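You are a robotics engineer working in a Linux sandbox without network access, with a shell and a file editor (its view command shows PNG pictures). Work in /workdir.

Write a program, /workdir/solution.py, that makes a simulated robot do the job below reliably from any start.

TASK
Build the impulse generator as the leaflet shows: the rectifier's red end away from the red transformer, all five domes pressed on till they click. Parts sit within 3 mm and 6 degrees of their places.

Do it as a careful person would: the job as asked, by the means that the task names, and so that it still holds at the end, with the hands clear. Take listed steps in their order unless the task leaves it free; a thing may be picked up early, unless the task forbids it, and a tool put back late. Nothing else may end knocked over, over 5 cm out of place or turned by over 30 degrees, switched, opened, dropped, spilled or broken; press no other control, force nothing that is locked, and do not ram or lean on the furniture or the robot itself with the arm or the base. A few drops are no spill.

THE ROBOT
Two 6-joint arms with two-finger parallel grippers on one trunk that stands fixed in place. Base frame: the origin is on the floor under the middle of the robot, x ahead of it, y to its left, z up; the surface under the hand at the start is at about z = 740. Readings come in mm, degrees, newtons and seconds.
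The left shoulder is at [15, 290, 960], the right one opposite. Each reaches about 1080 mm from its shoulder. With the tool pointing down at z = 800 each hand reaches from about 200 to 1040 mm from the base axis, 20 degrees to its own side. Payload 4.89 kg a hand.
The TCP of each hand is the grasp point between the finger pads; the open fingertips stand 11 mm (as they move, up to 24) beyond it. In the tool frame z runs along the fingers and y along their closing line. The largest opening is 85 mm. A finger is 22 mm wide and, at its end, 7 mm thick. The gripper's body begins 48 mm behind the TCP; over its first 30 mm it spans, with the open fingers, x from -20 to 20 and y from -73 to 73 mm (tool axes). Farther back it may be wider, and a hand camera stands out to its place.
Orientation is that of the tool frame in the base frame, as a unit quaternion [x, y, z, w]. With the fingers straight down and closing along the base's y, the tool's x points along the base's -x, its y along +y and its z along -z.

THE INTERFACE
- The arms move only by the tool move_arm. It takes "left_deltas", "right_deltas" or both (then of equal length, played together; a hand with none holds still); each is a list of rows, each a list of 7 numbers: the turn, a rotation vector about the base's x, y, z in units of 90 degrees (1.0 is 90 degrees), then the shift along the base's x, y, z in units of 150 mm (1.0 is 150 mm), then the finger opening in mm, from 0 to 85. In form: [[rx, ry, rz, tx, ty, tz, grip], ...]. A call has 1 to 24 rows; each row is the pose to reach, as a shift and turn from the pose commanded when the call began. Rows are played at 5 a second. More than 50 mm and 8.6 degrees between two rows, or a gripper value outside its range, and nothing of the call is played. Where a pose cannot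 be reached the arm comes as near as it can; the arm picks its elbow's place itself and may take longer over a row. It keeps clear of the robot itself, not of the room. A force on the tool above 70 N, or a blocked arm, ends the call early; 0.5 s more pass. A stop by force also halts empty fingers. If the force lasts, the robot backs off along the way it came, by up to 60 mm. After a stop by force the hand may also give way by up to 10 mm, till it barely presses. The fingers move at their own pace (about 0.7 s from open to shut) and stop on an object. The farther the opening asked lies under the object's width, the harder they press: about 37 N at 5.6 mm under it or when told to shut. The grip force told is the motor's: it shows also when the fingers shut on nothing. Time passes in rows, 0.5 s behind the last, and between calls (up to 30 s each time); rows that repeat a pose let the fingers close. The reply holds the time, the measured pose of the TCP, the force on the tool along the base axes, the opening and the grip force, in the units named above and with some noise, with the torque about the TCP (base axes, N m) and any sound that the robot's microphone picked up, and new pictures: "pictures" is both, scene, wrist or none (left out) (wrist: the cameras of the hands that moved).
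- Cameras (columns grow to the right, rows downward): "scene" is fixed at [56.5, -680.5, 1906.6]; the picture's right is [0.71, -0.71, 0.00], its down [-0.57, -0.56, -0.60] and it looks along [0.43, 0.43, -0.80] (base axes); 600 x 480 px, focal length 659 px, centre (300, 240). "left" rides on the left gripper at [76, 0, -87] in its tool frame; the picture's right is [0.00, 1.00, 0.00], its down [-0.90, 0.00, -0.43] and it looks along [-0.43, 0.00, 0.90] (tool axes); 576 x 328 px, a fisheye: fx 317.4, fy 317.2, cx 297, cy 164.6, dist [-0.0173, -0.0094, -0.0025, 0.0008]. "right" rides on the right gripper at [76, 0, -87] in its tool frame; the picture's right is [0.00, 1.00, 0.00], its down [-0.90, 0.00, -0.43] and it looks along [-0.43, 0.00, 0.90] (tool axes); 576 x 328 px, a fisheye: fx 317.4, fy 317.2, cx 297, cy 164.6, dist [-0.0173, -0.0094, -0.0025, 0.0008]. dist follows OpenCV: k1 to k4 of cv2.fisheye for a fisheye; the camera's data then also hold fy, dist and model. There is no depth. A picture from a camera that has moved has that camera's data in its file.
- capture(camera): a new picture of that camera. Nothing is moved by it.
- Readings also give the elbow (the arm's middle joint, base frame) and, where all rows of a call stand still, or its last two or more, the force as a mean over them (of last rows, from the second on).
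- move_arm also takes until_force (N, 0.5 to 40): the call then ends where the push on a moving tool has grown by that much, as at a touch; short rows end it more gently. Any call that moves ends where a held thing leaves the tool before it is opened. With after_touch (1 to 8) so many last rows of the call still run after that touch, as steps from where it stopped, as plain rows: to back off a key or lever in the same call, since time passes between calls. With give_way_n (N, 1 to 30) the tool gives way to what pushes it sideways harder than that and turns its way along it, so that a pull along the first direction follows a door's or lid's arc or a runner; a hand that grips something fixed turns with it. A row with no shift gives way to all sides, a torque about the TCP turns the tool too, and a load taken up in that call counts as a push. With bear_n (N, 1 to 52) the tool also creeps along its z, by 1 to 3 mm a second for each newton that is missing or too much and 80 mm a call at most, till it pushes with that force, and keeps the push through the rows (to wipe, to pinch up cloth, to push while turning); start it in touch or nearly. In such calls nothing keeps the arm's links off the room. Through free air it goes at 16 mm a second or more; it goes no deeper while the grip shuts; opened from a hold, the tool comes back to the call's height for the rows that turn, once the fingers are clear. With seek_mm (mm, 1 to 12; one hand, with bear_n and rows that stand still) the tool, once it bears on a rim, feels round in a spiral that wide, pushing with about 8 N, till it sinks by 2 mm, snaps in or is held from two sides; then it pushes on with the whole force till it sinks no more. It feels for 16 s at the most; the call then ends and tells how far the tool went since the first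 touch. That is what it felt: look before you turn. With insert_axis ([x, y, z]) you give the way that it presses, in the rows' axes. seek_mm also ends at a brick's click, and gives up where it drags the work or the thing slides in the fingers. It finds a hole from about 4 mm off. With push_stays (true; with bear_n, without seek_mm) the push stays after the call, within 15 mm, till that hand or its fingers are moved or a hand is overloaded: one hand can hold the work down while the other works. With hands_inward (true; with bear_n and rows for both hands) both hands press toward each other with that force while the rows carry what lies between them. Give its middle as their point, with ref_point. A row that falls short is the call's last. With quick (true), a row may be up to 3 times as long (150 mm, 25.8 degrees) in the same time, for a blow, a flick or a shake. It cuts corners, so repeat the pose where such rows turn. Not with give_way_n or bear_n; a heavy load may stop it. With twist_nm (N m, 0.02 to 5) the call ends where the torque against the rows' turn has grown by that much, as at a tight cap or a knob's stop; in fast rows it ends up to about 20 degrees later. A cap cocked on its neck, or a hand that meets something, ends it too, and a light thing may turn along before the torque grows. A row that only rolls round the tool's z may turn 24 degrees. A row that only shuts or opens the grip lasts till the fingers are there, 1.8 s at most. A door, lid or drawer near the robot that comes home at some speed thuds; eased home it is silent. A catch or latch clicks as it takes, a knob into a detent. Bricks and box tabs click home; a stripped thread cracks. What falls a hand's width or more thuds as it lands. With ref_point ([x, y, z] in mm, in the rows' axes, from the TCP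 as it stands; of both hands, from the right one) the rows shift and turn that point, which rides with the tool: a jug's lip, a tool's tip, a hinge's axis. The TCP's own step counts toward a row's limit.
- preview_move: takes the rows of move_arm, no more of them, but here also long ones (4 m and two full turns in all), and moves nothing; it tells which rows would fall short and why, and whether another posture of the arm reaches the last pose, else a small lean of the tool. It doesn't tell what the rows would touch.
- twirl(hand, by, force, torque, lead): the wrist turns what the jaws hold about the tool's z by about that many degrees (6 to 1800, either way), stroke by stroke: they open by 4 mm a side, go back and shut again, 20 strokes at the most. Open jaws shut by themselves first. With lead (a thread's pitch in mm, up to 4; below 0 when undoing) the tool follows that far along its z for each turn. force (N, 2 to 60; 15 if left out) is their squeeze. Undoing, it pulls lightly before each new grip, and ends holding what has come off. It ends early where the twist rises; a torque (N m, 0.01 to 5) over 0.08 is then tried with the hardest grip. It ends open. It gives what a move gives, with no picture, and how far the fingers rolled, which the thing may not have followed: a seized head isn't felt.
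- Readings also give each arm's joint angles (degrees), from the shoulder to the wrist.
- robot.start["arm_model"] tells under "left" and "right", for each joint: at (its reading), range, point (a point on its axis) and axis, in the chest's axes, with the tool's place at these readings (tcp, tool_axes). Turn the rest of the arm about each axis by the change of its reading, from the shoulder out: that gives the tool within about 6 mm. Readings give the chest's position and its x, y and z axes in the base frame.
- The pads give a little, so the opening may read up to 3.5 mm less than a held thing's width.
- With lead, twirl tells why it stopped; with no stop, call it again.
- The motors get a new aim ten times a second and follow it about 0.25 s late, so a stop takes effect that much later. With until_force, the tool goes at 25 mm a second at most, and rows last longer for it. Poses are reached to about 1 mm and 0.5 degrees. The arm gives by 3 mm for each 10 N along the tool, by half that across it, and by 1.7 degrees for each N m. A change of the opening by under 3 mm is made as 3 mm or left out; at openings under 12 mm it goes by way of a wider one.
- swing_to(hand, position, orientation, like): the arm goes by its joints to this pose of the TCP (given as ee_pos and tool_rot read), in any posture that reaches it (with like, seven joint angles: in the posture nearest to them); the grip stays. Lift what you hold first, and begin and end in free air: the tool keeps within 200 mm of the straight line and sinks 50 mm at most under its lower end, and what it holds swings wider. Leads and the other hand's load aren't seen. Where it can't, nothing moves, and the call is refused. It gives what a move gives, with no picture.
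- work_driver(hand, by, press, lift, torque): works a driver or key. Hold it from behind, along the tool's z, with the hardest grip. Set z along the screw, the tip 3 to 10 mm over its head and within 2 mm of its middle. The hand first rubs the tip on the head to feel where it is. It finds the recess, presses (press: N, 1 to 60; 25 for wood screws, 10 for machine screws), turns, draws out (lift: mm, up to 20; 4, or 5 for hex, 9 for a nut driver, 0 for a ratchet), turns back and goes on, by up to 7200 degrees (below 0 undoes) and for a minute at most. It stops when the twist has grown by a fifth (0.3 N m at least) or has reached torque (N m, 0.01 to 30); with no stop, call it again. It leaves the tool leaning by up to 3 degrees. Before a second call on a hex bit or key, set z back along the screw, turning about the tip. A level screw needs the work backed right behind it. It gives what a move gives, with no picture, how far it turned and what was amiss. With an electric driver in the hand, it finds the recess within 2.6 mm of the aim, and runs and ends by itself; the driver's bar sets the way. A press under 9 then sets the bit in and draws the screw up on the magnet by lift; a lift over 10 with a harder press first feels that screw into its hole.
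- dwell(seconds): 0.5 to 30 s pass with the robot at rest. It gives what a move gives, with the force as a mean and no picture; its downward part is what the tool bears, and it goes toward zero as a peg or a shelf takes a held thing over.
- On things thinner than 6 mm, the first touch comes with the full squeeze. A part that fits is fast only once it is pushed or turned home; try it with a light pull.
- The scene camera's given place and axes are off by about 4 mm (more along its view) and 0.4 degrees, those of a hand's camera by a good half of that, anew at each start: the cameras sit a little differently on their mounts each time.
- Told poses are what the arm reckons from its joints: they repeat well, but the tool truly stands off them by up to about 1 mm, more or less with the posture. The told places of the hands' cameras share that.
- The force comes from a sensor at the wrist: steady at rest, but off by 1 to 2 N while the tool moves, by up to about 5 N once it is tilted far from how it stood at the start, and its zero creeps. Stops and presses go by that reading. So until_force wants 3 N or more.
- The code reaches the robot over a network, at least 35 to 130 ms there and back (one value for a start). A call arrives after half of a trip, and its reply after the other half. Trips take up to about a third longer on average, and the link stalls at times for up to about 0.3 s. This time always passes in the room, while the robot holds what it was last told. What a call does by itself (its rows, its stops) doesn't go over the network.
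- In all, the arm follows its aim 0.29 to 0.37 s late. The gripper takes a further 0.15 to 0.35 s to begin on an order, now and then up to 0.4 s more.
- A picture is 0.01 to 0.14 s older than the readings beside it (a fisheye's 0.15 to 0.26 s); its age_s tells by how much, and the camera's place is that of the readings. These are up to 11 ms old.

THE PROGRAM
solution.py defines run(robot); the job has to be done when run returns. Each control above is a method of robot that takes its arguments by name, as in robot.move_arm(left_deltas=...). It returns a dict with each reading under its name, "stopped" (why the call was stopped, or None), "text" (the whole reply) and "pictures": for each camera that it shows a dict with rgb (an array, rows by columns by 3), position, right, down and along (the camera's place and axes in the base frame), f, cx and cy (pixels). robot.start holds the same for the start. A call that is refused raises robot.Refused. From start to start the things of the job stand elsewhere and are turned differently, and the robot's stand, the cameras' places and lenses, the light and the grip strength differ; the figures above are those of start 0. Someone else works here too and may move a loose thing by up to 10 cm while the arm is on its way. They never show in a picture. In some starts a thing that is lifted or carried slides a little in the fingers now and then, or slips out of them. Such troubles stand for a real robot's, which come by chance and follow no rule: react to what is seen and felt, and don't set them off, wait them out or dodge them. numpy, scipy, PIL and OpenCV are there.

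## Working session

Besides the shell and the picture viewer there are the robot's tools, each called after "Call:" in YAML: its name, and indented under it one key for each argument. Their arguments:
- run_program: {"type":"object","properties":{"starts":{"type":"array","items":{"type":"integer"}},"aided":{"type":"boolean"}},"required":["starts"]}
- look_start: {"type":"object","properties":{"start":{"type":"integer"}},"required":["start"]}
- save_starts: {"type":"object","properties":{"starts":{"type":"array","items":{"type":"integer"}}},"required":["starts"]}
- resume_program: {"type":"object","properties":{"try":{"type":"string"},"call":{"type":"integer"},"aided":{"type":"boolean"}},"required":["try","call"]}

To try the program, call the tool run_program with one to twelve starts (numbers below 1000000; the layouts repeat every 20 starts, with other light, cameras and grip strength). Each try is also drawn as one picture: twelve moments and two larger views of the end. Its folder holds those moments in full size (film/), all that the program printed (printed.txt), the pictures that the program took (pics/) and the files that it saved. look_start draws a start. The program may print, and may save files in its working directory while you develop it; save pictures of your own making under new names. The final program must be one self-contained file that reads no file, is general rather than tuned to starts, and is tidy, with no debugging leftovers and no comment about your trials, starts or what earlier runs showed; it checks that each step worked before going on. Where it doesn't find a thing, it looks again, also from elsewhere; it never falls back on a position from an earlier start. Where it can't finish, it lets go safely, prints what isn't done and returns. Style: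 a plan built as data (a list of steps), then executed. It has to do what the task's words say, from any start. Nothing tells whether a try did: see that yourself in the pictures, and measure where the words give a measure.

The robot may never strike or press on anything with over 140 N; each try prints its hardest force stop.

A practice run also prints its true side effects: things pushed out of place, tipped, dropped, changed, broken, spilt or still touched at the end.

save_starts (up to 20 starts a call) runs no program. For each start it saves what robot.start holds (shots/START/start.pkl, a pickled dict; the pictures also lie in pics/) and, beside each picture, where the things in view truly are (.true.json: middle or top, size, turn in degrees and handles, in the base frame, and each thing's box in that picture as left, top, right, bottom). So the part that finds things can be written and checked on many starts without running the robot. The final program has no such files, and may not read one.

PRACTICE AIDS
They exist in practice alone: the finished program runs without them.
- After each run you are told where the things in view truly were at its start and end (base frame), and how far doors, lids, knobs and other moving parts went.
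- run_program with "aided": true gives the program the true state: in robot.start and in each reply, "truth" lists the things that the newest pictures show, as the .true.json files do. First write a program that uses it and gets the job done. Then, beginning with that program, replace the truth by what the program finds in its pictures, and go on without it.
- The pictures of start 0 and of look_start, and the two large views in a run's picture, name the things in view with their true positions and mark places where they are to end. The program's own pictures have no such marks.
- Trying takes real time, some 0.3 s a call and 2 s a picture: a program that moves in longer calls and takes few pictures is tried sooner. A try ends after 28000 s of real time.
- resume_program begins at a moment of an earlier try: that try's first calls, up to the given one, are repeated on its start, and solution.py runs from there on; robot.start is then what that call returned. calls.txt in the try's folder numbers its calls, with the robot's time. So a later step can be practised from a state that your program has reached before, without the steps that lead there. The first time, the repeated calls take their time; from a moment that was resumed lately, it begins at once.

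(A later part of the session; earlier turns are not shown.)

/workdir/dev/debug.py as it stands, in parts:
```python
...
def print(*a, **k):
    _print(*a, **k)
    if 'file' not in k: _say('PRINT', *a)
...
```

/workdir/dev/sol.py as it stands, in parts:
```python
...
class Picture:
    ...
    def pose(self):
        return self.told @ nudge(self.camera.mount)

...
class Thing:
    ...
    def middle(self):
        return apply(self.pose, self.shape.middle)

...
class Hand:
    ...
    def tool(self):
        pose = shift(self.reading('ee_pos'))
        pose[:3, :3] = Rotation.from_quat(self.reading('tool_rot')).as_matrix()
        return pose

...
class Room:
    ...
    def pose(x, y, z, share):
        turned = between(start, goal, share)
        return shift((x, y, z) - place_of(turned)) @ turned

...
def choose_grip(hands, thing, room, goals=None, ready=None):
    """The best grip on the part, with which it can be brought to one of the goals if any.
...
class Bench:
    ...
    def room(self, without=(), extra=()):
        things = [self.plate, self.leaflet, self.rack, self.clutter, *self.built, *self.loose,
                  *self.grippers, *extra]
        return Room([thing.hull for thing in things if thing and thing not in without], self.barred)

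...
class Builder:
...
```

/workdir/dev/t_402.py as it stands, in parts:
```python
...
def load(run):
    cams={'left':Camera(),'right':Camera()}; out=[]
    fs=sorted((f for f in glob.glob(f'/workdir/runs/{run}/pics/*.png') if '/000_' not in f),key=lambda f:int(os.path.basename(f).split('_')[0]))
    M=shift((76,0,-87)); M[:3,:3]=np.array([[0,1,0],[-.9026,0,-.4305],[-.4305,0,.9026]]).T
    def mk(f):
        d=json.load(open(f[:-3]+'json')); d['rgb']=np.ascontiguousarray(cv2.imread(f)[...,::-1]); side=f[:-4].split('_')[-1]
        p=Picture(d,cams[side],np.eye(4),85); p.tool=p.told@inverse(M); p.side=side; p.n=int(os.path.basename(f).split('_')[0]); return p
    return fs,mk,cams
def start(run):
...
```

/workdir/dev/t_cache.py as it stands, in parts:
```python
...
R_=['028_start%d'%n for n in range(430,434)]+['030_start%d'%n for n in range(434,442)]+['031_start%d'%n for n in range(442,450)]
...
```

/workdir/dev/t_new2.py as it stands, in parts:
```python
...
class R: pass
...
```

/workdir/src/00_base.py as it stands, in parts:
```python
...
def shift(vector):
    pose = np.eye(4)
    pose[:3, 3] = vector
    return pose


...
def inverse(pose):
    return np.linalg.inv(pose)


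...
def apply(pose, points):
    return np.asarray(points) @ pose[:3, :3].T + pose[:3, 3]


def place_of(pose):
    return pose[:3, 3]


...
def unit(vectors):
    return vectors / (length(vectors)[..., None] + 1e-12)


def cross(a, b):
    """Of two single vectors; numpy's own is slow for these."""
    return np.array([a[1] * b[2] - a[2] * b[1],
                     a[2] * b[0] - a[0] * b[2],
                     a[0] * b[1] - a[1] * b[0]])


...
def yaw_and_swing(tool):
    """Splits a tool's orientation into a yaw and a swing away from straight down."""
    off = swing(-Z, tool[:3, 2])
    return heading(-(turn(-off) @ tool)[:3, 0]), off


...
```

```bash
cd /workdir; cat src/40_find.py; cat dev/t_444.py dev/t_cache.py
```

```text
# ------------------------------------------------------------------ finding things

CELL = 3.0
AREA = np.array([[240.0, -700.0], [1110.0, 700.0]])     # where things may stand
TABLE = 740.0
PLATE_GIVE = (5, 5, 0, 0, 0, 3)
LYING = turn(Y * 90)                                    # lays a shape's z along x
SURE = {**dict.fromkeys(COLUMNS + STICKS, 0.45),         # likenesses that leave no doubt
        'tail resistor': 0.55, CUP: 0.46, DOME: 0.69}
ATTITUDES = [turn(Z * 360 * k / count) @ turn(Y * 22.5 * step)
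             for step, count in enumerate((1, 6, 11, 15, 16, 15, 11, 6, 1)) for k in range(count)]


class Overview:
    """Several pictures, without the known things, laid onto level planes and averaged."""

    def __init__(self, pictures, known=()):
        self.pictures, self.layers, self.maps = pictures, {}, {}
        known = [thing for thing in known if thing.name != 'socket']
        self.covers = [picture.covered(known) for picture in pictures]
        steps = [np.arange(low, high, CELL) for low, high in AREA.T]
        self.places = np.stack(np.meshgrid(*steps, [TABLE], indexing='ij'), -1)[:, :, 0]

    def layer(self, height):
        """For each picture: the cells that it shows at this height, their pixels and weights."""
        if height not in self.layers:
            points, self.layers[height] = self.places.reshape(-1, 3) + Z * height, []
            for picture, cover in zip(self.pictures, self.covers):
                steep = unit(place_of(picture.pose) - points)[:, 2]
                cells = np.flatnonzero(steep > 0.68)
                pixels = picture.project(points[cells])
                shown = picture.shows(points[cells], pixels)
                shown[shown] = ~cover[tuple(pixels[shown].astype(int).T[::-1])]
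                columns, rows = np.rint(pixels[shown]).astype(np.int16).T
                cells = cells[shown].astype(np.int32)
                self.layers[height].append((cells, rows, columns, np.float16(steep[cells] ** 2)))
        return self.layers[height]

    def map(self, paint, height):
        if (paint, height) not in self.maps:
            total, weight = np.zeros((2, self.places.size // 3), np.float32)
            for picture, (cells, rows, columns, weights) in zip(self.pictures, self.layer(height)):
                total[cells] += picture.paint(paint)[rows, columns] / 255 * weights
                weight[cells] += weights
            self.maps[paint, height] = (total / (weight + 1e-3)).reshape(self.places.shape[:2])
        return self.maps[paint, height]

    def mean(self, paint, height, spots, yaw=0.0):
        """For each cell, the paint's share at these spots around it."""
        cells = np.rint(apply(turn(Z * yaw), spots)[:, :2] / CELL).astype(int)
        reach = np.abs(cells).max()
        kernel = np.zeros((2 * reach + 1,) * 2, np.float32)
        np.add.at(kernel, tuple((cells + reach).T), 1 / len(cells))
        return cv2.filter2D(self.map(paint, height), -1, kernel, borderType=cv2.BORDER_CONSTANT)

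    def within(self, pose, low, high):
        """Which cells lie in a rectangle of this pose's frame."""
        local = apply(inverse(pose), self.places)[..., :2]
        return ((local > low) & (local < high)).all(-1)

    def peaks(self, scorer, yaws, count=1, allowed=True):
        """The best places and yaws by the scorer, as poses on the table with their scores."""
        scores = np.array([scorer(yaw) for yaw in yaws])
        best, found = np.where(allowed, scores.max(0), -np.inf), []
        for _ in range(count):
            cell = np.unravel_index(best.argmax(), best.shape)
            yaw = yaws[scores[(slice(None), *cell)].argmax()]
            found.append((shift(self.places[cell]) @ turn(Z * yaw), best[cell]))
            best[length(self.places - self.places[cell]) < 22] = -np.inf
        return found

    def best_views(self, place, count=6):
        shown = [picture for picture in self.pictures if picture.shows(place[None])[0]
                 and unit(place_of(picture.pose) - place)[2] > 0.62]
        return sorted(shown, key=lambda picture: length(place_of(picture.pose) - place))[:count]


def patch(half_x, half_y, x=0.0, y=0.0, step=CELL):
    return block((x - half_x, y - half_y, 0), (x + half_x, y + half_y, 0), step)


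def circle(radius, colour):
    return ring(radius, 0, CELL)[:, :3] + post(colour)


def find_plate(view):
    def scorer(yaw):
        rings = sum(view.mean(colour, 16, circle(28.5, colour), yaw)
                    for colour in ('yellow', 'blue', 'brown'))
        return (rings + view.mean('grey', 16, patch(90, 144, step=9), yaw)
                + view.mean('red', 16, circle(20, 'red'), yaw)) / 5

    pose, score = view.peaks(scorer, np.arange(-180, 180, 4))[0]
    if score > 0.4:
        pose = Match(SHAPES['plate'], view.pictures).refine(
            shift(Z * PLATE_THICK) @ pose, PLATE_GIVE, reaches=(6, 4, 3))
        return Thing('plate', pose)


def fit_mount(camera, match, plate):
    """Corrects a camera's mount and the plate's pose, from ever wider guesses till they fit."""
    offsets, fits = grid(12, 1.5), []
    for spread in (0.8, 2.0):
        for guess in grid(spread, 0.8, np.eye(6)[3:5]):
            camera.mount = guess
            pose = shift(offsets[match.edge_scores(plate.pose, offsets).argmax()]) @ plate.pose
            pose = match.refine(pose, PLATE_GIVE, reaches=(5, 3, 2, 1.5), cameras=[camera])
            fits.append((match.edge_scores(pose)[0], camera.mount, pose))
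        score, camera.mount, plate.pose = max(fits, key=lambda fit: fit[0])
        if score > 0.7:
            return
    if score < 0.5:
        raise Setback('a camera cannot be brought into line with the plate')


def calibrate(plate, pictures, others):
    """Corrects the plate's pose and the cameras' mounts, one by one and then together."""
    cameras = list(dict.fromkeys(picture.camera for picture in pictures))
    for camera in cameras:
        own = [picture for picture in pictures if picture.camera is camera]
        fit_mount(camera, Match(plate.shape, own, others), plate)
    match = Match(plate.shape, pictures, others)
    plate.pose = match.refine(plate.pose, PLATE_GIVE, cameras=cameras)


def find_table(view, plate):
    """The corners of the green top round the plate."""
    green = cv2.erode((view.map('table', 0) > 0.7).astype(np.uint8), np.ones((3, 3), np.uint8))
    patches = cv2.connectedComponents(green, connectivity=4)[1]
    around = patches[view.within(plate.pose, (-150, -200), (150, 200))]
    places = view.places[patches == np.bincount(around, around > 0).argmax(), :2]
    return np.array([places.min(0), places.max(0)])


class Clutter:
    """What stands on the blue table next to this one: all through which no top has been seen.

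    What stands at the back of it, like its leaflet, may overhang and counts as tall all over.
    """

    def __init__(self, table):
        axes = (np.arange(*table[:, 0], 6), table[1, 1] + np.arange(45, 285, 6),
                TABLE + np.arange(3, 285, 6))
        self.points = np.stack(np.meshgrid(*axes, indexing='ij'), -1)
        self.solid = self.points[..., 2] < TABLE + 175
        self.back = self.points[..., 0, 0] > table[0, 0] + 350
        self.carve([])

    def carve(self, pictures):
        for picture in pictures:
            bare = np.maximum(picture.paint('table'), picture.paint('blue'))
            bare = cv2.erode(bare, np.ones((5, 5))) > 127
            points = self.points[self.solid]
            pixels = picture.project(points)
            through = picture.shows(points, pixels)
            through[through] = bare[tuple(pixels[through].astype(int).T[::-1])]
            self.solid[self.solid] = ~through
            self.solid = np.logical_and.accumulate(self.solid, axis=2)
        tall = binary_erosion(self.solid[..., 0] & self.back, iterations=3, border_value=1)
        taken = self.solid | binary_dilation(tall, np.ones((3, 3)), 4)[..., None]
        self.hull = self.points[taken & ~binary_erosion(taken)]

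    def leave_out(self, parts):
        """Parts of the kit that stand over there are no clutter."""
        for part in parts:
            self.solid[cKDTree(part.hull[:, :2]).query(self.points[..., 0, :2])[0] < 15] = False
        self.carve([])


def find_rack(view):
    def scorer(yaw):
        return (view.mean('wood', 8, patch(92, 52, step=6), yaw)
                - view.mean('wood', 8, frame_of(101, 61, 0, 6)[:, :3], yaw))

    pose, score = view.peaks(scorer, np.arange(-90, 90, 4))[0]
    if score > 0.35:
        match = Match(SHAPES['rack'], view.best_views(place_of(pose)))
        return Thing('rack', match.refine(pose, (5, 5, 0, 0, 0, 3), reaches=(5, 3, 2)))


def find_leaflet(view):
    ends = np.vstack([patch(0, 9, 8, y) for y in (-228, 228)])

    def scorer(yaw):
        face = sum(view.mean('table', height, patch(0, 204, height * 143 / 265), yaw)
                   for height in (16, 88))
        return (view.mean('table', 8, patch(3, 204, -10), yaw) - face
                + view.mean('table', 16, ends, yaw) / 2
                + view.mean('grey', 88, patch(0, 204, 88 * 143 / 265), yaw) / 2)

    pose, score = view.peaks(scorer, np.arange(-45, 46, 2))[0]
    if score > 0.9:
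        match = Match(SHAPES['leaflet'], view.pictures)
        return Thing('leaflet', match.refine(pose, (5, 5, 0, 0, 0, 2), reaches=(8, 5, 3)))


def likely_places(view, shape, rest, count, allowed, by_edges=False):
    """Where the overview has the paints that the shape shows when it rests so."""
    eye = apply(inverse(rest), (100, 0, 5000))
    points, paints = shape.patches(eye, rest[2, :3])
    groups = {paint: apply(rest, points[paints == paint]) for paint in set(paints)}
    points, _, paints = shape.skin
    for paint in set(paints) - set(groups) - {'', 'grey', 'metal'}:
        groups[paint] = apply(rest, points[paints == paint] * (0.4, 0.4, 1))
    if by_edges:
        groups['edges'] = apply(rest, shape.edges(eye)[:, :3])
    around = patch(66, 66)
    gaps = cKDTree(apply(rest, shape.hull) * (1, 1, 0)).query(around)[0]
    halo = around[(gaps > 6) & (gaps < 10)]

    def contrast(paint, spots, yaw):
        height = 8 * round(spots[:, 2].mean() / 8)
        return view.mean(paint, height, spots, yaw) - 0.7 * view.mean(paint, height, halo, yaw)

    yaws = [0] if abs(rest[2, 2]) > 0.9 else np.arange(0, 360, 15)
    peaks = view.peaks(lambda yaw: sum(contrast(*group, yaw) for group in groups.items()),
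                       yaws, count, allowed)
    return [pose @ rest for pose, score in peaks if score > (0.1 if by_edges else 0.25)]


def grounded(shape, attitude, place):
    """The pose in this attitude with the middle over the place and the lowest point as low."""
    lowest = apply(attitude, shape.hull)[:, 2].min()
    return shift(place - np.r_[apply(attitude, shape.middle)[:2], lowest]) @ attitude


def fit_resting(name, pose, match, reach):
    """The pose of a part that rests within about this reach of the given pose."""
    thing = Thing(name, pose)
    tilt = 10 * thing.fallen
    yaws = [0] if not (name in STICKS or tilt) else range(-18, 19, 6) if reach > 5 else (-6, 0, 6)
    pose = match.search([turned_about(thing.middle, yaw) @ pose for yaw in yaws], grid(reach, 1.5))
    if name in STICKS:
        return match.refine(pose, (3, 3, 3, 0, 6, 5), pose @ inverse(LYING), (4, 3, 2, 1.5))
    pivot, depth = shift(match.shape.middle), 1.5 * thing.fallen
    pose = match.refine(pose, (3, 3, depth, tilt, tilt, 0), pose @ pivot,
                        (5, 4, 3, 2) if tilt else (3, 2))
    if name != DOME:
        pose = max((pose @ turn(Z * yaw) for yaw in range(-45, 45, 5)),
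                   key=lambda trial: match.edge_scores(trial, grid(0.5, 0.5)).max())
    return match.refine(pose, (2, 2, depth, tilt, tilt, 5 * (name != DOME)), pose @ pivot,
                        (2, 1.5, 1.5))


def settled(name, pose, match, ground):
    """The part's pose, set level on the ground if it is nearly so."""
    sunk = ground + 9 - pose[2, 3]
    if name in STICKS and sunk > -2.5 and abs(pose[2, 2]) < 0.085 + max(sunk, 0) / 80:
        flat = shift(place_of(pose) + Z * sunk) @ turn(Z * heading(pose[:3, 2]))
        pose = match.search([flat @ LYING], grid(max(sunk, 0) // 1.5, 1))
        return match.refine(pose, (2, 2, 0, 0, 0, 3), flat, (2, 1.5))
    if Thing(name, pose).fallen and abs(pose[2, 3] - ground) < 3 and pose[2, 2] > 0.99:
        return fit_resting(name, shift((*place_of(pose)[:2], ground)), match, 1.5)
    return pose


def rests_freely(name, pose):
    """Whether a round part can lie so without leaning on something."""
    tilt = length(swing(Z, pose[:3, 2]))
    if name == DOME:
        return not 5 < tilt < 155
    return tilt < 5 or 84 < tilt < 98 or (name == CUP and 148 < tilt < 166)


def sole_up(pose):
    return pose[2, 2] < -0.5


def wrong_way_up(pose, match):
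    """Whether near pictures belie a dome's pose: its sole has a dark hole, its cap has none."""
    top = Thing(DOME, pose).middle + Z * 12
    spots, verdicts = top + grid(10, 1)[:, None], set()
    for picture in match.pictures:
        if match.seen(picture, top + ring(12, 0, 6)[:, :3]).all():
            inner, outer = (picture.colours(picture.project(spots + ring(radius, 0)[:, :3])).mean(2)
                            for radius in (1.2, 7))
            verdicts.add((inner.mean(1) < 0.67 * outer.min(1)).any())
    return verdicts == {not sole_up(pose)}


def best_apart(rated, distance):
    """Of these (merit, place), the places from the best on, but none near a better one."""
    places = []
    for _, place in sorted(rated, key=lambda pair: -pair[0]):
        if all(length(place - other) > distance for other in places):
            places.append(place)
    return places


def overlap(first, second):
    """Whether two parts would have to stand in each other."""
    return length(first.middle - second.middle) < 12 or any(
        a.shape.contains(apply(inverse(a.pose), b.hull)).mean() > 0.06
        for a, b in ((first, second), (second, first)))


class Search:
    """Finds the loose parts in some pictures.

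    A trial is a part in a pose with its merit, which is 1 where the pictures leave no doubt.
    """

    def __init__(self, pictures, bench):
        self.bench, self.found, self.trials = bench, [], []
        self.view = view = Overview(pictures, bench.built)
        gaps = cKDTree(bench.clutter.hull).query(view.places, distance_upper_bound=9)[0]
        self.free = (view.within(np.eye(4), bench.table[0] - 25, bench.table[1] + (25, 200))
                     & ~view.within(bench.leaflet.pose, (-10, -215), (290, 215))
                     & ((gaps > 8) | (view.places[..., 1] < bench.table[1, 1] + 60)))

    def first_look(self):
        """The plainer a part looks, the later it is sought, so that it isn't taken for another."""
        for name in (*COLUMNS, CUP, *STICKS, DOME):
            for pose in self.laid_out(name):
                self.try_pose(name, pose)
            self.accept(1.0)

    def look_again(self, known):
        """Sees which parts have stayed; the others may be anywhere, in any attitude."""
        for thing in known:
            self.try_pose(thing.name, thing.pose)
        self.accept(0.85)
        bench = self.bench
        self.view = Overview(self.view.pictures, bench.built + self.found)
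        self.free &= self.view.within(np.eye(4), bench.table[0] - 5, bench.table[1] + (5, 200))
        for name in self.missing:
            for pose in self.laid_out(name):
                self.try_pose(name, pose)
            self.try_fallen(name)

    @property
    def missing(self):
        return self.bench.wanted - Counter(thing.name for thing in self.found)

    def fits_in(self, thing):
        return not any(overlap(thing, other) for other in self.found + self.bench.built)

    def match(self, name, place):
        return Match(SHAPES[name], self.view.best_views(place), self.bench.built + self.found)

    def places(self, name, rest, cells, by_edges=False):
        count = self.missing[name] + (6 if SHAPES[name].inside else 3)
        return likely_places(self.view, SHAPES[name], rest, count, cells & self.free, by_edges)

    def merit(self, thing, match):
        """It is less where a round part would lean, float or sink in, and after a try in vain."""
        odds = 0.87 ** sum(length(thing.middle - place) < 25 for place in self.bench.tried_in_vain)
        if thing.name not in STICKS:
            lift = max(abs((thing.hull[:, 2] - self.bench.ground(thing.hull, 4)).min()) - 3, 0)
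            odds *= (1 if rests_freely(thing.name, thing.pose) else 0.75) / (1 + (lift / 8) ** 2)
        return odds * match.likeness(thing.pose) / SURE[thing.name]

    def try_pose(self, name, pose):
        thing = Thing(name, pose)
        match = self.match(name, thing.middle)
        if match.paint_scores(pose)[0] > 0.2:
            thing.pose = fit_resting(name, pose, match, 6 if thing.fallen else 3)
            if thing.fallen:
                thing.pose = settled(name, thing.pose, match, self.bench.ground(thing.middle))
            self.trials.append((self.merit(thing, match), thing))

    def laid_out(self, name):
        """Likely poses as the kit is laid out: standing on the table, a stick also raised."""
        view, bench = self.view, self.bench
        low = ~view.within(bench.plate.pose, (-105, -160), (105, 160))
        rests = [(np.eye(4), low)]
        if name in STICKS:
            raised = view.within(bench.plate.pose, (-115, -170), (115, 170))
            if bench.rack:
                raised |= view.within(bench.rack.pose, (-105, -65), (105, 65))
            rests = [(shift(Z * 10) @ LYING, low), (shift(Z * 23) @ LYING, raised)]
        return [pose for rest, cells in rests for pose in self.places(name, rest, cells)]

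    def try_fallen(self, name):
        """Seeks a part in any attitude, on the plate and the rack too."""
        on_plate = self.view.within(self.bench.plate.pose, np.negative(PLATE_HALF), PLATE_HALF)
        if name in COLUMNS:
            for ground, cells in ((0 * Z, ~on_plate), (PLATE_THICK * Z, on_plate)):
                lying = grounded(SHAPES[name], turn(Y * 92), ground)
                for pose in self.places(name, shift(ground), cells, by_edges=True):
                    self.try_pose(name, pose)
                for pose in self.places(name, lying, cells, by_edges=True):
                    self.try_pose(name, pose)
                    self.try_pose(name, turned_about(Thing(name, pose).middle, 180) @ pose)
        elif name in STICKS:
            for pose in self.laid_out(name):
                turned = [turned_about(place_of(pose), yaw) @ pose for yaw in range(0, 360, 10)]
                self.try_pose(name, self.match(name, place_of(pose)).search(turned, grid(12, 2)))
        else:
            places = [place_of(pose) for pose in self.places(DOME, np.eye(4), ~on_plate)]
            for place in places + self.round_things_on_plate():
                self.try_attitudes(name, place, ATTITUDES)

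    def round_things_on_plate(self):
        """Their places; paint is of no use for this on the grey plate."""
        scans, posts = [], [place_of(tower[0].pose) for tower in self.bench.towers.values()]
        for tile in apply(self.bench.plate.pose, patch(76, 133, step=38)):
            match = self.match(DOME, tile)
            poses = [grounded(match.shape, turn(Y * tilt), tile) for tilt in (0, 180)]
            thing = Thing(DOME, match.search(poses, grid(19, 2)))
            if length((thing.middle - posts)[:, :2]).min() > 28 and self.fits_in(thing):
                scans.append((match.likeness(thing.pose), thing.middle))
        return best_apart(scans, 20)[:3]

    def try_attitudes(self, name, place, attitudes):
        place = np.r_[place[:2], self.bench.ground(place)]
        match = self.match(name, place + Z * 15)
        poses = sorted((match.search([grounded(match.shape, attitude, place)], grid(8, 2))
                        for attitude in attitudes),
                       key=lambda pose: self.merit(Thing(name, pose), match))
        for freely in (True, False):
            for pose in [pose for pose in poses if rests_freely(name, pose) == freely][-3:]:
                self.try_pose(name, pose)

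    def other_way_up(self, thing):
        """The part's likeliest pose with its other side up."""
        self.try_attitudes(thing.name, thing.middle, [attitude for attitude in ATTITUDES
                                                      if sole_up(attitude) != sole_up(thing.pose)])
        return max(self.trials, key=lambda trial: trial[0], default=(0, thing))[1].pose

    def accept(self, least):
        for merit, thing in sorted(self.trials, key=lambda trial: -trial[0]):
            if merit > least and self.missing[thing.name] and self.fits_in(thing):
                self.found.append(thing)
                gaps = length((self.view.places - thing.middle)[..., :2])
                self.free &= gaps > thing.shape.radius + 8

    def doubts(self):
        """The places that call for a closer look."""
        return best_apart([(merit, thing.middle) for merit, thing in self.trials
                           if merit > 0.5 and self.missing[thing.name] and self.fits_in(thing)], 40)


from t_402 import *
b,B,P,fs,mk=start('031_start444'); ims=[]
print(B.table, place_of(B.plate.pose), place_of(B.leaflet.pose),heading(B.leaflet.pose[:3,0]),B.rack and (place_of(B.rack.pose),heading(B.rack.pose[:3,0])))
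N={int(os.path.basename(f).split('_')[0]):f for f in fs}
print([(n,N[n][-9:-4][-4:],place_of(mk(N[n]).tool).round().tolist(),round(yaw_and_swing(mk(N[n]).tool)[0]),yaw_and_swing(mk(N[n]).tool)[1].round().tolist()) for n in N if length(place_of(mk(N[n]).tool)[:2]-(718,-160))<50 and mk(N[n]).tool[2,3]<1000])
ns=[n for n in N if length(place_of(mk(N[n]).tool)[:2]-(718,-160))<50 and mk(N[n]).tool[2,3]<1000]
t=[t for t in B.loose if t.name=='rectifier stick'][0]; print(t.middle,t.pose[:3,2])
ps=[mk(N[n]) for n in ns[:2]]
for p in ps: p.opening=27
b.look_closely(t,ps); print(t.middle,t.pose[:3,2])
out=[]
for p in ps:
    im=cv2.resize(np.ascontiguousarray(p.data['rgb'][...,::-1]),None,fx=2,fy=2)
    for th,c in ((B.rack,(255,0,255)),(t,(0,255,255))):
        if th:
            for u in p.project(th.hull[::2])*2+.5:
                if 0<=u[0]<im.shape[1] and 0<=u[1]<im.shape[0]: im[int(u[1]),int(u[0])]=c
    out.append(im[:,270:900])
cv2.imwrite('/workdir/pics/m.png',np.hstack(out))
from t_402 import *
import sys
R_=['028_start%d'%n for n in range(430,434)]+['030_start%d'%n for n in range(434,442)]+['031_start%d'%n for n in range(442,450)]
if __name__=='__main__':
  for run in R_[int(sys.argv[1])::2]:
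    b,B,P,fs,mk=start(run); pickle.dump(B,open(f'/workdir/dev/B_{run}.pkl','wb')); print(run,len(B.loose),flush=True)
```

```bash
cd /workdir; cat dev/t_402.py dev/t_445.py dev/mk.sh; cat src/30_fit.py; grep -n "rack" -n src/20_shapes.py; sed -n '/^class Thing/,$p' src/20_shapes.py
```

```text
from t_new2 import *
import json
def load(run):
    cams={'left':Camera(),'right':Camera()}; out=[]
    fs=sorted((f for f in glob.glob(f'/workdir/runs/{run}/pics/*.png') if '/000_' not in f),key=lambda f:int(os.path.basename(f).split('_')[0]))
    M=shift((76,0,-87)); M[:3,:3]=np.array([[0,1,0],[-.9026,0,-.4305],[-.4305,0,.9026]]).T
    def mk(f):
        d=json.load(open(f[:-3]+'json')); d['rgb']=np.ascontiguousarray(cv2.imread(f)[...,::-1]); side=f[:-4].split('_')[-1]
        p=Picture(d,cams[side],np.eye(4),85); p.tool=p.told@inverse(M); p.side=side; p.n=int(os.path.basename(f).split('_')[0]); return p
    return fs,mk,cams
def start(run):
    fs,mk,cams=load(run); P=[mk(f) for f in fs[:18]]
    cams['left'].balance(P[:6]); cams['right'].balance(P[6:12])
    view=Overview(P[:12]); plate,leaflet=find_plate(view),find_leaflet(view)
    B=Bench(plate,find_table(view,plate),leaflet,find_rack(view)); calibrate(plate,P,B.towers['red']); B=Bench(plate,B.table,leaflet,B.rack)
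    r=R(); r.start=pickle.load(open('/workdir/shots/0/start.pkl','rb')); b=Builder(r); b.bench=B
    for h in b.hands: h.aim=h.home
    B.clutter.carve(P); S=Search(P,B); S.first_look(); S.accept(.72); B.loose=S.found; B.clutter.leave_out(B.loose)
    return b,B,P,fs,mk
def draw(B,P):
    c=B.clutter.hull; im=topview(P[:12],10,.9); q=lambda x,y:(int((700-y)*.9),int((1110-x)*.9))
    for x,y,z in c[np.argsort(c[:,2])]: cv2.circle(im,q(x,y),1,tuple(int(k) for k in cv2.applyColorMap(np.uint8([[min(255,(z-740)*.9)]]),cv2.COLORMAP_JET)[0,0]),-1)
    return im[:,:420]
if __name__=='__main__':
    b,B,P,fs,mk=start('024_start402'); print(B.table)
    t=[t for t in B.loose if t.name.startswith('yellow')][0]; print(t.middle); ims=[]
    ns=[int(os.path.basename(f).split('_')[0]) for f in fs]
    for n in (None,195,229,262,295,328):
        if n: i=ns.index(n); B.clutter.carve([mk(f) for f in fs[i:i+12]])
        c=choose_grip(b.hands,t,B.room([t])); print(n,c.cost,Room([B.clutter.hull]).load_gap(t)); 
        if n in (None,229,328): ims.append(draw(B,P))
    sheet(ims,3)
from t_402 import *
b,B,P,fs,mk=start('031_start445'); ims=[]
for st in PLAN[:-2]:
    if st.action is Builder.fit: B.add(Thing(st.part,seat_on(st.part,B.bases(st.posts))),st.posts)
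N={int(os.path.basename(f).split('_')[0]):f for f in fs}; S=SHAPES[DOME]
tilt=lambda p: round(length(swing(Z,p[:3,2])))
ps=[mk(N[n]) for n in (676,678)]
for p in ps: p.opening=56
print('rack',place_of(B.rack.pose),heading(B.rack.pose[:3,0]))
B.loose=[]; s=Search(ps,B); s.try_attitudes(DOME,np.array([622,-355,750.]),ATTITUDES)
seen=set()
for merit,t in sorted(s.trials,key=lambda t:-t[0]):
    print(round(merit,2),tilt(t.pose),t.pose[:3,2].round(2),t.middle.round(1),round(t.hull[:,2].min(),1),B.match(t,ps).likeness(t.pose).round(2))
    if tilt(t.pose)//10 not in seen and tilt(t.pose)<90: ims.append(np.vstack([crop(p,S,t.pose,48,2,f'{p.n} {tilt(t.pose)}') for p in ps]))
    seen.add(tilt(t.pose)//10)
p=mk(N[696]); p.opening=56; print(yaw_and_swing(p.tool)); step=PLAN[-2]; bases=B.bases(step.posts); seat=seat_on(DOME,bases)
thing=Thing(step.part,seat); m=B.match(thing,[p]); m.others=[o for o in m.others if o not in bases]
qs=[m.refine(thing.pose,(1,1,1,0,0,0),reaches=(2,1.5)),fit_resting(step.part,thing.pose,m,1.5)]
print([(m.likeness(q).round(2),place_of(q-seat).round(1)) for q in qs])
ims.append(crop(p,S,seat,64,3,'696 seat'))
p=mk(N[665]); p.opening=56; ims.append(crop(p,S,B.towers['white'][-1].pose,64,3,'665 seat'))
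cv2.imwrite('/workdir/pics/m.png',np.hstack(ims))
print([(n,N[n][-9:-4]) for n in N if 594<n<650])
#!/bin/bash
cd /workdir; cat src/*.py > solution.py; [ "$1" = final ] || cat dev/debug.py >> solution.py
python -c "import ast;ast.parse(open('solution.py').read())" && python -m pyflakes solution.py 2>/dev/null | grep -v "redefinition of unused '_'"; true
# ------------------------------------------------------------------ fitting a shape to pictures

IN_PLACE = np.zeros((1, 3))


def grid(reach, step, axes=(X, Y)):
    steps = np.arange(-reach, reach + step / 2, step)
    return np.array(list(itertools.product(steps, repeat=len(axes)))) @ np.array(axes)


def outline_in(picture, curves, pose):
    """The curves' pixels and their normals in the picture."""
    pixels = picture.project(apply(pose, curves[:, :3]))
    along = unit(picture.project(apply(pose, curves[:, :3] + 0.1 * curves[:, 3:])) - pixels)
    return pixels, along[:, ::-1] * (-1, 1)


def find_edges(picture, pixels, normals, reach):
    """Seeks an edge across each point; gives where it lies and how much to trust it."""
    steps = np.arange(-reach - 1, reach + 1.01, 0.25)
    colours = picture.colours(pixels[:, None] + steps[:, None] * normals[:, None])
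    slope, steps = length(colours[:, 4:] - colours[:, :-4]), steps[3:-3]
    before, here, after = slope[:, :-2], slope[:, 1:-1], slope[:, 2:]
    merit = (here >= before) * (here > after) * here * np.exp(-0.5 * (steps / reach) ** 2)
    rows, peak = np.arange(len(pixels)), merit.argmax(1)
    before, here, after = before[rows, peak], here[rows, peak], after[rows, peak]
    offset = steps[peak] + 0.125 * (before - after) / np.minimum(before - 2 * here + after, -1e-6)
    trust = (merit[rows, peak] > 0) * here ** 2 / (here ** 2 + 10.0 ** 2)
    return pixels + np.clip(offset, -reach - 1, reach + 1)[:, None] * normals, trust


class Match:
    """Compares a shape with pictures, in which other things may hide it."""

    def __init__(self, shape, pictures, others=()):
        self.shape, self.pictures, self.others = shape, pictures, others

    def seen(self, picture, points):
        shown = picture.shows(points)
        for other in self.others:
            shown &= ~other.hides(points, place_of(picture.pose))
        return shown

    def curves(self, pose):
        """Each picture that shows some of the shape's edges, with these in the shape's frame."""
        for picture in self.pictures:
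            curves = self.shape.edges(apply(inverse(pose), place_of(picture.pose)))
            curves = curves[self.seen(picture, apply(pose, curves[:, :3]))]
            if len(curves):
                yield picture, curves

    def edge_scores(self, pose, offsets=IN_PLACE):
        """For each shift of the pose, how well the pictures' edges follow the shape's (-1 to 1)."""
        total, count = np.zeros(len(offsets)), 0
        for picture, curves in self.curves(pose):
            x, y = outline_in(picture, curves, pose)[1].T
            pixels = picture.project(apply(pose, curves[:, :3]) + offsets[:, None])
            grain = sample(picture.grain, pixels)
            total += grain[..., 0] @ (x * x - y * y) + grain[..., 1] @ (2 * x * y)
            count += len(curves)
        return total / max(count, 40)

    def paint_scores(self, pose, offsets=IN_PLACE):
        """For each shift, how well the shape's paints are borne out (0 to 1)."""
        values = {paint: [np.full((len(offsets), 3), 0.2)] for paint in self.shape.paints}
        for picture in self.pictures:
            eye = apply(inverse(pose), place_of(picture.pose))
            points, paints = self.shape.patches(eye, pose[2, :3])
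            points = apply(pose, points)
            shown = self.seen(picture, points)
            for paint in set(paints[shown]):
                pixels = picture.project(points[shown & (paints == paint)] + offsets[:, None])
                values[paint].append(sample(picture.paint(paint), pixels) / 255)
        shares = np.array([np.hstack(found).mean(1) for found in values.values()])
        return (shares.min(0) + shares.mean(0)) / 2

    def scores(self, pose, offsets=IN_PLACE):
        edges = np.maximum(self.edge_scores(pose, offsets), 0)
        return np.sqrt(edges * self.paint_scores(pose, offsets))

    def likeness(self, pose):
        return self.scores(pose)[0]

    def search(self, poses, offsets):
        """The best of these poses, each tried with all the shifts."""
        scores = np.array([self.scores(pose, offsets) for pose in poses])
        which, offset = np.unravel_index(scores.argmax(), scores.shape)
        return shift(offsets[offset]) @ poses[which]

    def refine(self, pose, give, frame=None, reaches=(3, 2, 1.5, 1.5), cameras=()):
        """Draws the shape's edges onto those of the pictures.

        give holds how far the pose may be off: three shifts and three turns in the frame's axes
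        (the shape's own by default). The mounts of the given cameras are corrected along with it.
        """
        frame = pose if frame is None else frame
        give = np.r_[give, np.tile((2, 2, 2, 0.3, 0.3, 0.3), len(cameras))]
        values = np.concatenate([np.zeros(6), *(camera.mount for camera in cameras)])
        free, rest = np.flatnonzero(give), inverse(frame) @ pose

        def posed(trial):
            for camera, mount in zip(cameras, trial[6:].reshape(-1, 6)):
                camera.mount = mount
            return frame @ nudge(trial) @ rest

        def misses(trial, pairs):
            now = posed(trial)
            return np.concatenate([((picture.project(apply(now, points)) - found) * normals).sum(1)
                                   for picture, points, normals, found, _ in pairs])

        for reach in reaches:
            now, pairs = posed(values), []
            for picture, curves in self.curves(now):
                pixels, normals = outline_in(picture, curves, now)
                pairs.append((picture, curves[:, :3], normals,
                              *find_edges(picture, pixels, normals, reach)))
            if not pairs:
                break
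            trust, miss = np.concatenate([pair[4] for pair in pairs]), misses(values, pairs)
            slopes = np.column_stack([misses(values + 0.01 * np.eye(len(values))[k], pairs) - miss
                                      for k in free]) / 0.01
            step, stiffness = np.zeros(len(free)), give[free] ** -2.0
            for width in np.geomspace(reach, max(reach / 4, 0.45), 6):
                weights = trust / (1 + ((miss + slopes @ step) / width) ** 2)
                step = -np.linalg.solve(slopes.T @ (weights[:, None] * slopes) + np.diag(stiffness),
                                        slopes.T @ (weights * miss) + stiffness * values[free])
            values[free] += step
        return posed(values)


231:def rack_shape():
253:    'rack': rack_shape(),
class Thing:
    name: str
    pose: np.ndarray

    @property
    def shape(self):
        return SHAPES[self.name]

    @property
    def middle(self):
        return apply(self.pose, self.shape.middle)

    @property
    def hull(self):
        return apply(self.pose, self.shape.hull)

    @property
    def fallen(self):
        """Whether a round part stands anything but level."""
        return self.name not in STICKS and self.pose[2, 2] < 0.9999

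    @property
    def toppled(self):
        """Whether it has fallen so far that one hand can't set it upright."""
        return self.fallen and self.pose[2, 2] < 0.7

    def hides(self, points, eye):
        to_own = inverse(self.pose)
        return self.shape.hides(apply(to_own, points), apply(to_own, eye))
```

```bash
cd /workdir; cat src/50_hand.py; sed -n '/^def rack_shape/,/^def /p' src/20_shapes.py; sed -n '/DOME/p' src/20_shapes.py
```

```text
# ------------------------------------------------------------------ the hands

CRUISE = TABLE + 215        # a load at this height clears everything but the leaflet
HIGH = TABLE + 310          # and the hand at this height clears that too


class Hand:
    """One arm, moved by absolute poses of its tool."""

    def __init__(self, robot, side):
        self.robot, self.side, self.camera = robot, side, Camera()
        self.sign = 1 if side == 'left' else -1
        self.home = tool_pose((430, 480 * self.sign, HIGH))
        self.reply, self.heard, self.grip = robot.start, '', 85.0
        self.aim = self.tool
        self.load = self.hold = self.width = None   # the part in the fingers, its pose and width
        model = robot.start['arm_model'][side]
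        chest = shift(robot.start['chest position'])
        chest[:3, :3] = np.transpose(robot.start['chest axes'])
        points, axes = apply(chest, model['point']), np.array(model['axis']) @ chest[:3, :3].T
        self.shoulder = points[0]
        self.stretch = sum(length(np.cross(points[b] - points[a], axes[1]))
                           for a, b in ((1, 3), (3, 4)))
        self.sidestep = (points[5] - points[0]) @ axes[1]
        self.wrist_link = abs((points[6] - points[5]) @ axes[5])
        self.tool_link = abs((apply(chest, model['tcp']) - points[5]) @ axes[6])

    def reading(self, name):
        return np.array(self.reply[f'{self.side}_{name}'], float)

    @property
    def tool(self):
        pose = shift(self.reading('ee_pos'))
        pose[:3, :3] = Rotation.from_quat(self.reading('tool_rot')).as_matrix()
        return pose

    @property
    def opening(self):
        return float(self.reading('grip_width'))

    @property
    def holding(self):
        """Whether the load still keeps the fingers apart."""
        return bool(self.load) and self.opening > self.width - 5

    def wrist(self, tool):
        """The wrist's three joints, from the tool back, and the way that the arm points."""
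        outer = place_of(tool) - self.tool_link * tool[:3, 2]
        ahead = outer - self.shoulder
        aside = np.clip(self.sidestep / length(ahead[:2]), -1, 1)
        way = heading(ahead) - math.degrees(math.asin(aside))
        across = turn(Z * way)[:3, 1]
        inner = outer - self.wrist_link * unit(cross(tool[:3, 2], across))
        return np.array([outer, inner, inner - self.sidestep * across]), way

    def strain(self, tool):
        """How awkward this pose is for the arm: 0 at best, infinite out of reach."""
        joints, way = self.wrist(tool)
        spare = self.stretch - length(joints[2] - self.shoulder)
        yaw, off = yaw_and_swing(tool)
        if (not 14 < spare < 590 or max(abs(yaw), abs(yaw - way)) > 155 or length(off) > 55
                or tool[1, 3] * self.sign < -270):
            return math.inf
        return (length(off) / 20) ** 2 + ((yaw - way) / 110) ** 2 + 10 / spare

    def within_reach(self, tool):
        """The pose, drawn toward the shoulder as far as it has to be."""
        back = unit((self.shoulder - place_of(tool)) * (1, 1, 0))
        poses = (shift(back * distance) @ tool for distance in range(0, 400, 15))
        return next((pose for pose in poses if self.strain(pose) < math.inf), self.home)

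    def play(self, poses, **options):
        """One call through these poses. False if it ended early or fell short."""
        start = self.aim
        rows = np.array([[*rotation_vector(pose @ inverse(start)) / 90,
                          *(place_of(pose) - place_of(start)) / 150, self.grip] for pose in poses])
        try:
            self.reply = self.robot.move_arm(**{f'{self.side}_deltas': rows.tolist()}, **options)
        except self.robot.Refused as reason:
            raise Setback(f'a move was refused: {reason}') from reason
        text = self.reply['text']
        self.heard += ''.join(line for line in text.splitlines() if line.startswith('heard'))
        done = not self.reply['stopped'] and 'out of reach' not in text
        if done:
            self.aim = poses[-1]
        elif 'lies on the row' in text:
            way = place_of(poses[-1]) - place_of(start)
            gone = (place_of(self.tool) - place_of(start)) @ way / max(way @ way, 1e-6)
            self.aim = between(start, poses[-1], gone)
        else:
            self.aim = self.tool
        return done

    def move(self, *goals, rest=0):
        """Goes through free air in straight legs that begin and end gently."""
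        poses = []
        for start, goal in zip((self.aim, *goals), goals):
            rows = max(length(place_of(goal) - place_of(start)) / 45, turn_between(start, goal) / 8)
            ramp = [0.25, 0.6] if rows > 1.7 else [0.5] if rows > 0.3 else []
            shares = np.cumsum(ramp + [1] * math.ceil(max(rows - 2 * sum(ramp), 0.1)) + ramp[::-1])
            poses += [between(start, goal, share) for share in shares / shares[-1] if rows > 0.003]
        poses += [goals[-1]] * rest
        for first in range(0, len(poses), 24):
            if not self.play(poses[first:first + 24]):
                raise Setback(f'the {self.side} arm was stopped: {self.reply["stopped"]}')

    def retreat(self, *goals):
        """Like move, but it goes on after one stop, as when the load is lost on the way."""
        try:
            self.move(*goals)
        except Setback:
            self.move(*goals)

    def feel(self, goal, force, step):
        """Goes slowly toward the goal till something is touched. True if it was."""
        rows = min(math.ceil(length(place_of(goal) - place_of(self.aim)) / step + 0.01), 24)
        return not self.play([between(self.aim, goal, (k + 1) / rows) for k in range(rows)],
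                             until_force=force)

        self.grip = float(opening)
        self.play([self.aim] * 4)

    def look(self, *goals):
        """Goes by these poses, comes to rest and takes a picture."""
        self.move(*goals, rest=2)
        astray = length(place_of(self.tool) - place_of(self.aim)) > 1.2
        self.aim = between(self.aim, self.tool, 1.0 if astray else 0.4)
        data = self.robot.capture(camera=self.side)['pictures'][self.side]
        return Picture(data, self.camera, self.tool, self.opening)


def rack_shape():
    rails = [block((-95, side - 3.5, 12), (95, side + 3.5, 28), 4) for side in (-35, 35)]
    board = block((-95, -55, 8), (95, 55, 8), 4)
    return Board(frame_of(95, 55, 8, 4), [], np.vstack([board, *rails]))


def leaflet_shape(half=210, run=143, rise=265):
CUP, DOME = 'connecting cup', 'corona dome'
WIDTHS = {**dict.fromkeys(COLUMNS, 36.0), 'tail resistor': 34.0, CUP: 42.0, DOME: 42.0,
          CUP: [(13, 42), (20, 42), (6, 42)], DOME: [(4.5, 42)]}
```

```bash
cd /workdir/dev; head -20 t_new2.py; cat > t_grips.py <<'E'
from t_402 import *
import t_402, sys, time
from t_cache import R_
r=R(); r.start=pickle.load(open('/workdir/shots/0/start.pkl','rb')); b=Builder(r)
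for h in b.hands: h.aim=h.home
G=choose_grip.__globals__; new=G['finger_boxes']
def old(o,c=None):
    x=new(o,c); return np.delete(x,[1,6],0)
for run in R_[int(sys.argv[1])::2]:
    B=pickle.load(open(f'B_{run}.pkl','rb')); b.bench=B
    for t in B.loose:
        G['finger_boxes']=new; c1=choose_grip(b.hands,t,B.room([t]))
        if c1.cost>3:
            G['finger_boxes']=old; c0=choose_grip(b.hands,t,B.room([t]))
            print(run,t.name,t.middle.round(),round(c0.cost,1),round(c1.cost,1),flush=True)
E
cd /workdir; bash dev/mk.sh final; cd dev; (OMP_NUM_THREADS=1 timeout 500 python t_grips.py 0 > g0.txt 2>&1 &) ; OMP_NUM_THREADS=1 timeout 500 python t_grips.py 1 > g1.txt 2>&1; sleep 5; cat g0.txt g1.txt
```

```text
from rl import *
from topv import topview
class R: pass
def bench_of(e):
    F=e['fixed']; B=Bench(Thing('plate',F['plate']),e['table'],Thing('leaflet',F['leaflet']),Thing('rack',F['rack']))
    for n,p in e['built']:
        if n in('socket','transformer'): continue
        if n in STICKS: B.add(Thing(n,p),min(TRACKS,key=lambda t:length((apply(F['plate'],(post(t[0])+post(t[1]))/2)-place_of(p))[:2])))
        else: B.add(Thing(n,p),(min(POSTS,key=lambda c:length((place_of(B.towers[c][0].pose)-place_of(p))[:2])),))
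    return B
if __name__=='__main__':
  ims=[]
  for run,k in (('017_start112',0),('017_start119',1),('017_start109',2),('017_start109',3),('017_start110',1)):
    for i,e in enumerate(entries(run,'stock')):
        if i==0: first=e
        if i==k: break
    B=bench_of(e); B.clutter.carve(first['pics']); pics=e['pics'][:12] if k else e['pics']; B.clutter.carve(pics); t0=time.process_time()
    S=Search(pics,B); S.look_again([Thing(*x) for x in (e['known'] or e['loose'])]); S.accept(.72); B.loose=S.found
    new=[(round(m,2),t.name[:5],t.middle.round().tolist()) for m,t in sorted(S.trials,key=lambda x:-x[0]) if not any(length(t.middle-Thing(*x).middle)<5 for x in (e['known'] or e['loose']))]
    print(run,k,len(B.clutter.hull),dict(S.missing),'%.0fs'%(time.process_time()-t0),new[:4])
028_start432 spark gap tube [665. -68. 763.] 5.1 5.3
030_start434 spark gap tube [703.  49. 762.] 6.3 6.3
030_start434 green resistor [671. -33. 762.] 6.6 7.3
031_start444 rectifier stick [ 718. -159.  749.] 5.4 9.1
031_start444 green resistor [ 663. -326.  749.] 1.7 4.4
031_start448 green resistor [ 558. -206.  761.] 3.8 3.8
030_start435 green resistor [683. -99. 762.] 5.2 5.2
030_start437 spark gap tube [764. -77. 763.] 4.1 4.1
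030_start439 rectifier stick [797.   1. 762.] 9.5 9.5
030_start439 green resistor [ 867. -116.  748.] 3.0 5.2
030_start439 spark gap tube [ 700. -222.  749.] 4.9 6.1
030_start441 orange resistor [ 696. -240.  761.] 3.1 3.1
031_start443 green resistor [ 624. -108.  763.] 3.5 3.5
031_start447 rectifier stick [ 650. -123.  749.] 5.9 6.5
031_start447 orange resistor [ 712. -265.  750.] 4.4 4.5
031_start449 orange resistor [ 652. -238.  761.] 6.2 6.2
```

```bash
cd /workdir/dev; cat > t_grips2.py <<'E'
from t_402 import *
import sys, time
r=R(); r.start=pickle.load(open('/workdir/shots/0/start.pkl','rb')); b=Builder(r)
for h in b.hands: h.aim=h.home
G=choose_grip.__globals__; new=G['finger_boxes']
def old(o,c=None):
    x=new(o,c); return np.delete(x,[1,6],0)
cases=[('031_start444','rectifier stick'),('030_start439','rectifier stick'),('030_start439','spark gap tube'),('031_start447','rectifier stick')]
for run,name in cases[int(sys.argv[1])::2]:
    B=pickle.load(open(f'B_{run}.pkl','rb')); b.bench=B
    t=[t for t in B.loose if t.name==name][0]; p0=t.pose.copy()
    side=unit(np.cross(Z,p0[:3,2]))
    for d in (-2,-1,0,1,2):
        t.pose=shift(side*d)@p0; out=[]
        for f in (old,new):
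            G['finger_boxes']=f; c=choose_grip(b.hands,t,B.room([t]))
            out.append((round(c.cost,1),)+((c.opening,round(float(apply(inverse(t.pose),place_of(c.tool)+c.tool[:3,2]*22)[2])),yaw_and_swing(c.tool)[1].round().tolist(),round(c.tool[2,3],1)) if c.hand else ()))
        print(run,name,d,out,flush=True)
E
(OMP_NUM_THREADS=1 timeout 300 python t_grips2.py 0 > g0.txt 2>&1 &) ; OMP_NUM_THREADS=1 timeout 300 python t_grips2.py 1 > g1.txt 2>&1; sleep 3; cat g0.txt g1.txt; cat /workdir/runs/031_start444/printed.txt | head -20; cat /workdir/runs/031_start445/printed.txt | head
```

```text
031_start444 rectifier stick -2 [(np.float64(3.2), 23.0, 9, [-0.0, -0.0, 0.0], np.float64(766.4)), (np.float64(7.5), 23.0, 9, [12.0, -2.0, 0.0], np.float64(770.9))]
031_start444 rectifier stick -1 [(np.float64(4.3), 23.0, 18, [-0.0, -0.0, 0.0], np.float64(766.4)), (np.float64(8.3), 23.0, 9, [12.0, -2.0, 0.0], np.float64(770.9))]
031_start444 rectifier stick 0 [(np.float64(5.4), 23.0, 18, [-0.0, -0.0, 0.0], np.float64(766.4)), (np.float64(9.1), 23.0, 18, [12.0, -2.0, 0.0], np.float64(770.9))]
031_start444 rectifier stick 1 [(np.float64(7.4), 23.0, 26, [-0.0, -0.0, 0.0], np.float64(766.4)), (np.float64(10.5), 23.0, 18, [12.0, -2.0, 0.0], np.float64(770.9))]
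031_start444 rectifier stick 2 [(np.float64(9.6), 23.0, 26, [-0.0, -0.0, 0.0], np.float64(766.4)), (np.float64(12.6), 23.0, 26, [12.0, -2.0, 0.0], np.float64(770.9))]
030_start439 spark gap tube -2 [(np.float64(4.9), 27.0, 0, [-12.0, 1.0, 0.0], np.float64(770.0)), (np.float64(6.2), 23.0, 0, [-12.0, 1.0, 0.0], np.float64(770.0))]
030_start439 spark gap tube -1 [(np.float64(4.9), 27.0, 0, [-12.0, 1.0, 0.0], np.float64(770.0)), (np.float64(6.1), 23.0, 0, [-12.0, 1.0, 0.0], np.float64(770.0))]
030_start439 spark gap tube 0 [(np.float64(4.9), 27.0, 0, [-12.0, 1.0, 0.0], np.float64(770.0)), (np.float64(6.1), 23.0, 0, [-12.0, 1.0, 0.0], np.float64(770.0))]
030_start439 spark gap tube 1 [(np.float64(4.8), 32.0, 0, [-12.0, 1.0, 0.0], np.float64(770.0)), (np.float64(5.7), 27.0, 0, [-12.0, 1.0, 0.0], np.float64(770.0))]
030_start439 spark gap tube 2 [(np.float64(4.6), 32.0, 0, [-12.0, 1.0, 0.0], np.float64(770.0)), (np.float64(5.3), 27.0, 0, [-12.0, 1.0, 0.0], np.float64(770.0))]
030_start439 rectifier stick -2 [(np.float64(9.6), 27.0, -26, [1.0, -9.0, 0.0], np.float64(785.3)), (np.float64(9.6), 27.0, -26, [1.0, -9.0, 0.0], np.float64(785.3))]
030_start439 rectifier stick -1 [(np.float64(9.5), 27.0, -26, [1.0, -9.0, 0.0], np.float64(785.3)), (np.float64(9.5), 27.0, -26, [1.0, -9.0, 0.0], np.float64(785.3))]
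030_start439 rectifier stick 0 [(np.float64(9.5), 27.0, -26, [1.0, -9.0, 0.0], np.float64(785.3)), (np.float64(9.5), 27.0, -26, [1.0, -9.0, 0.0], np.float64(785.3))]
030_start439 rectifier stick 1 [(np.float64(9.5), 27.0, -26, [1.0, -9.0, 0.0], np.float64(785.3)), (np.float64(9.5), 27.0, -26, [1.0, -9.0, 0.0], np.float64(785.3))]
030_start439 rectifier stick 2 [(np.float64(9.4), 32.0, -26, [1.0, -9.0, 0.0], np.float64(785.3)), (np.float64(9.4), 32.0, -26, [1.0, -9.0, 0.0], np.float64(785.3))]
031_start447 rectifier stick -2 [(np.float64(5.0), 27.0, 0, [-12.0, 2.0, 0.0], np.float64(770.4)), (np.float64(6.1), 23.0, 0, [-12.0, 2.0, 0.0], np.float64(770.4))]
031_start447 rectifier stick -1 [(np.float64(5.5), 27.0, 0, [-12.0, 2.0, 0.0], np.float64(770.4)), (np.float64(6.1), 23.0, 0, [-12.0, 2.0, 0.0], np.float64(770.4))]
031_start447 rectifier stick 0 [(np.float64(5.9), 27.0, 9, [-12.0, 2.0, 0.0], np.float64(770.5)), (np.float64(6.5), 23.0, 0, [-12.0, 2.0, 0.0], np.float64(770.4))]
031_start447 rectifier stick 1 [(np.float64(6.7), 23.0, 9, [-12.0, 2.0, 0.0], np.float64(770.5)), (np.float64(6.7), 23.0, 9, [-12.0, 2.0, 0.0], np.float64(770.5))]
031_start447 rectifier stick 2 [(np.float64(8.0), 27.0, 18, [-12.0, 2.0, 0.0], np.float64(770.6)), (np.float64(8.3), 23.0, 9, [-12.0, 2.0, 0.0], np.float64(770.5))]
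fit the support insulator at brown: the fingers met something on their way to the rectifier stick
fit the support insulator at brown: the fingers met something on their way to the rectifier stick
fit the support insulator at brown: the fingers met something on their way to the rectifier stick
fit the rectifier stick at red and brown: the rectifier stick cannot be gripped
fit the rectifier stick at red and brown: the rectifier stick cannot be gripped
fit the rectifier stick at red and brown: the rectifier stick cannot be gripped
fit the rectifier stick at red and brown: the rectifier stick cannot be gripped
fit the rectifier stick at red and brown: the rectifier stick cannot be gripped
fit the rectifier stick at red and brown: the rectifier stick cannot be gripped
fit the rectifier stick at red and brown: the rectifier stick cannot be gripped
fit the rectifier stick at red and brown: the rectifier stick cannot be gripped
fit the rectifier stick at red and brown: the rectifier stick cannot be gripped
fit the rectifier stick at red and brown: the rectifier stick cannot be gripped
Stopping: the step was tried ten times. Not done:
  fit the rectifier stick at red and brown
  fit the green resistor at brown and blue
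  fit the spark gap tube at blue and white
  fit the orange resistor at white and yellow
  fit the corona dome at red
  press the corona dome at red
fit the connecting cup at blue: the left arm was stopped: stopped in row 8 (left hand): the held thing left the tool; the commanded pose is now the measured one
fit the connecting cup at white: the left arm was stopped: stopped in row 22 (left hand): the held thing left the tool; the commanded pose is now the measured one
fit the corona dome at white: the right arm was stopped: stopped in row 18 (right hand): the held thing left the tool; the commanded pose is now the measured one
press the corona dome at yellow: the dome did not click
press the corona dome at yellow: the corona dome is not where it was
press the corona dome at yellow: the corona dome cannot be gripped
press the corona dome at yellow: the corona dome cannot be gripped
press the corona dome at yellow: the corona dome cannot be gripped
press the corona dome at yellow: the corona dome cannot be gripped
press the corona dome at yellow: the corona dome is not where it was
```

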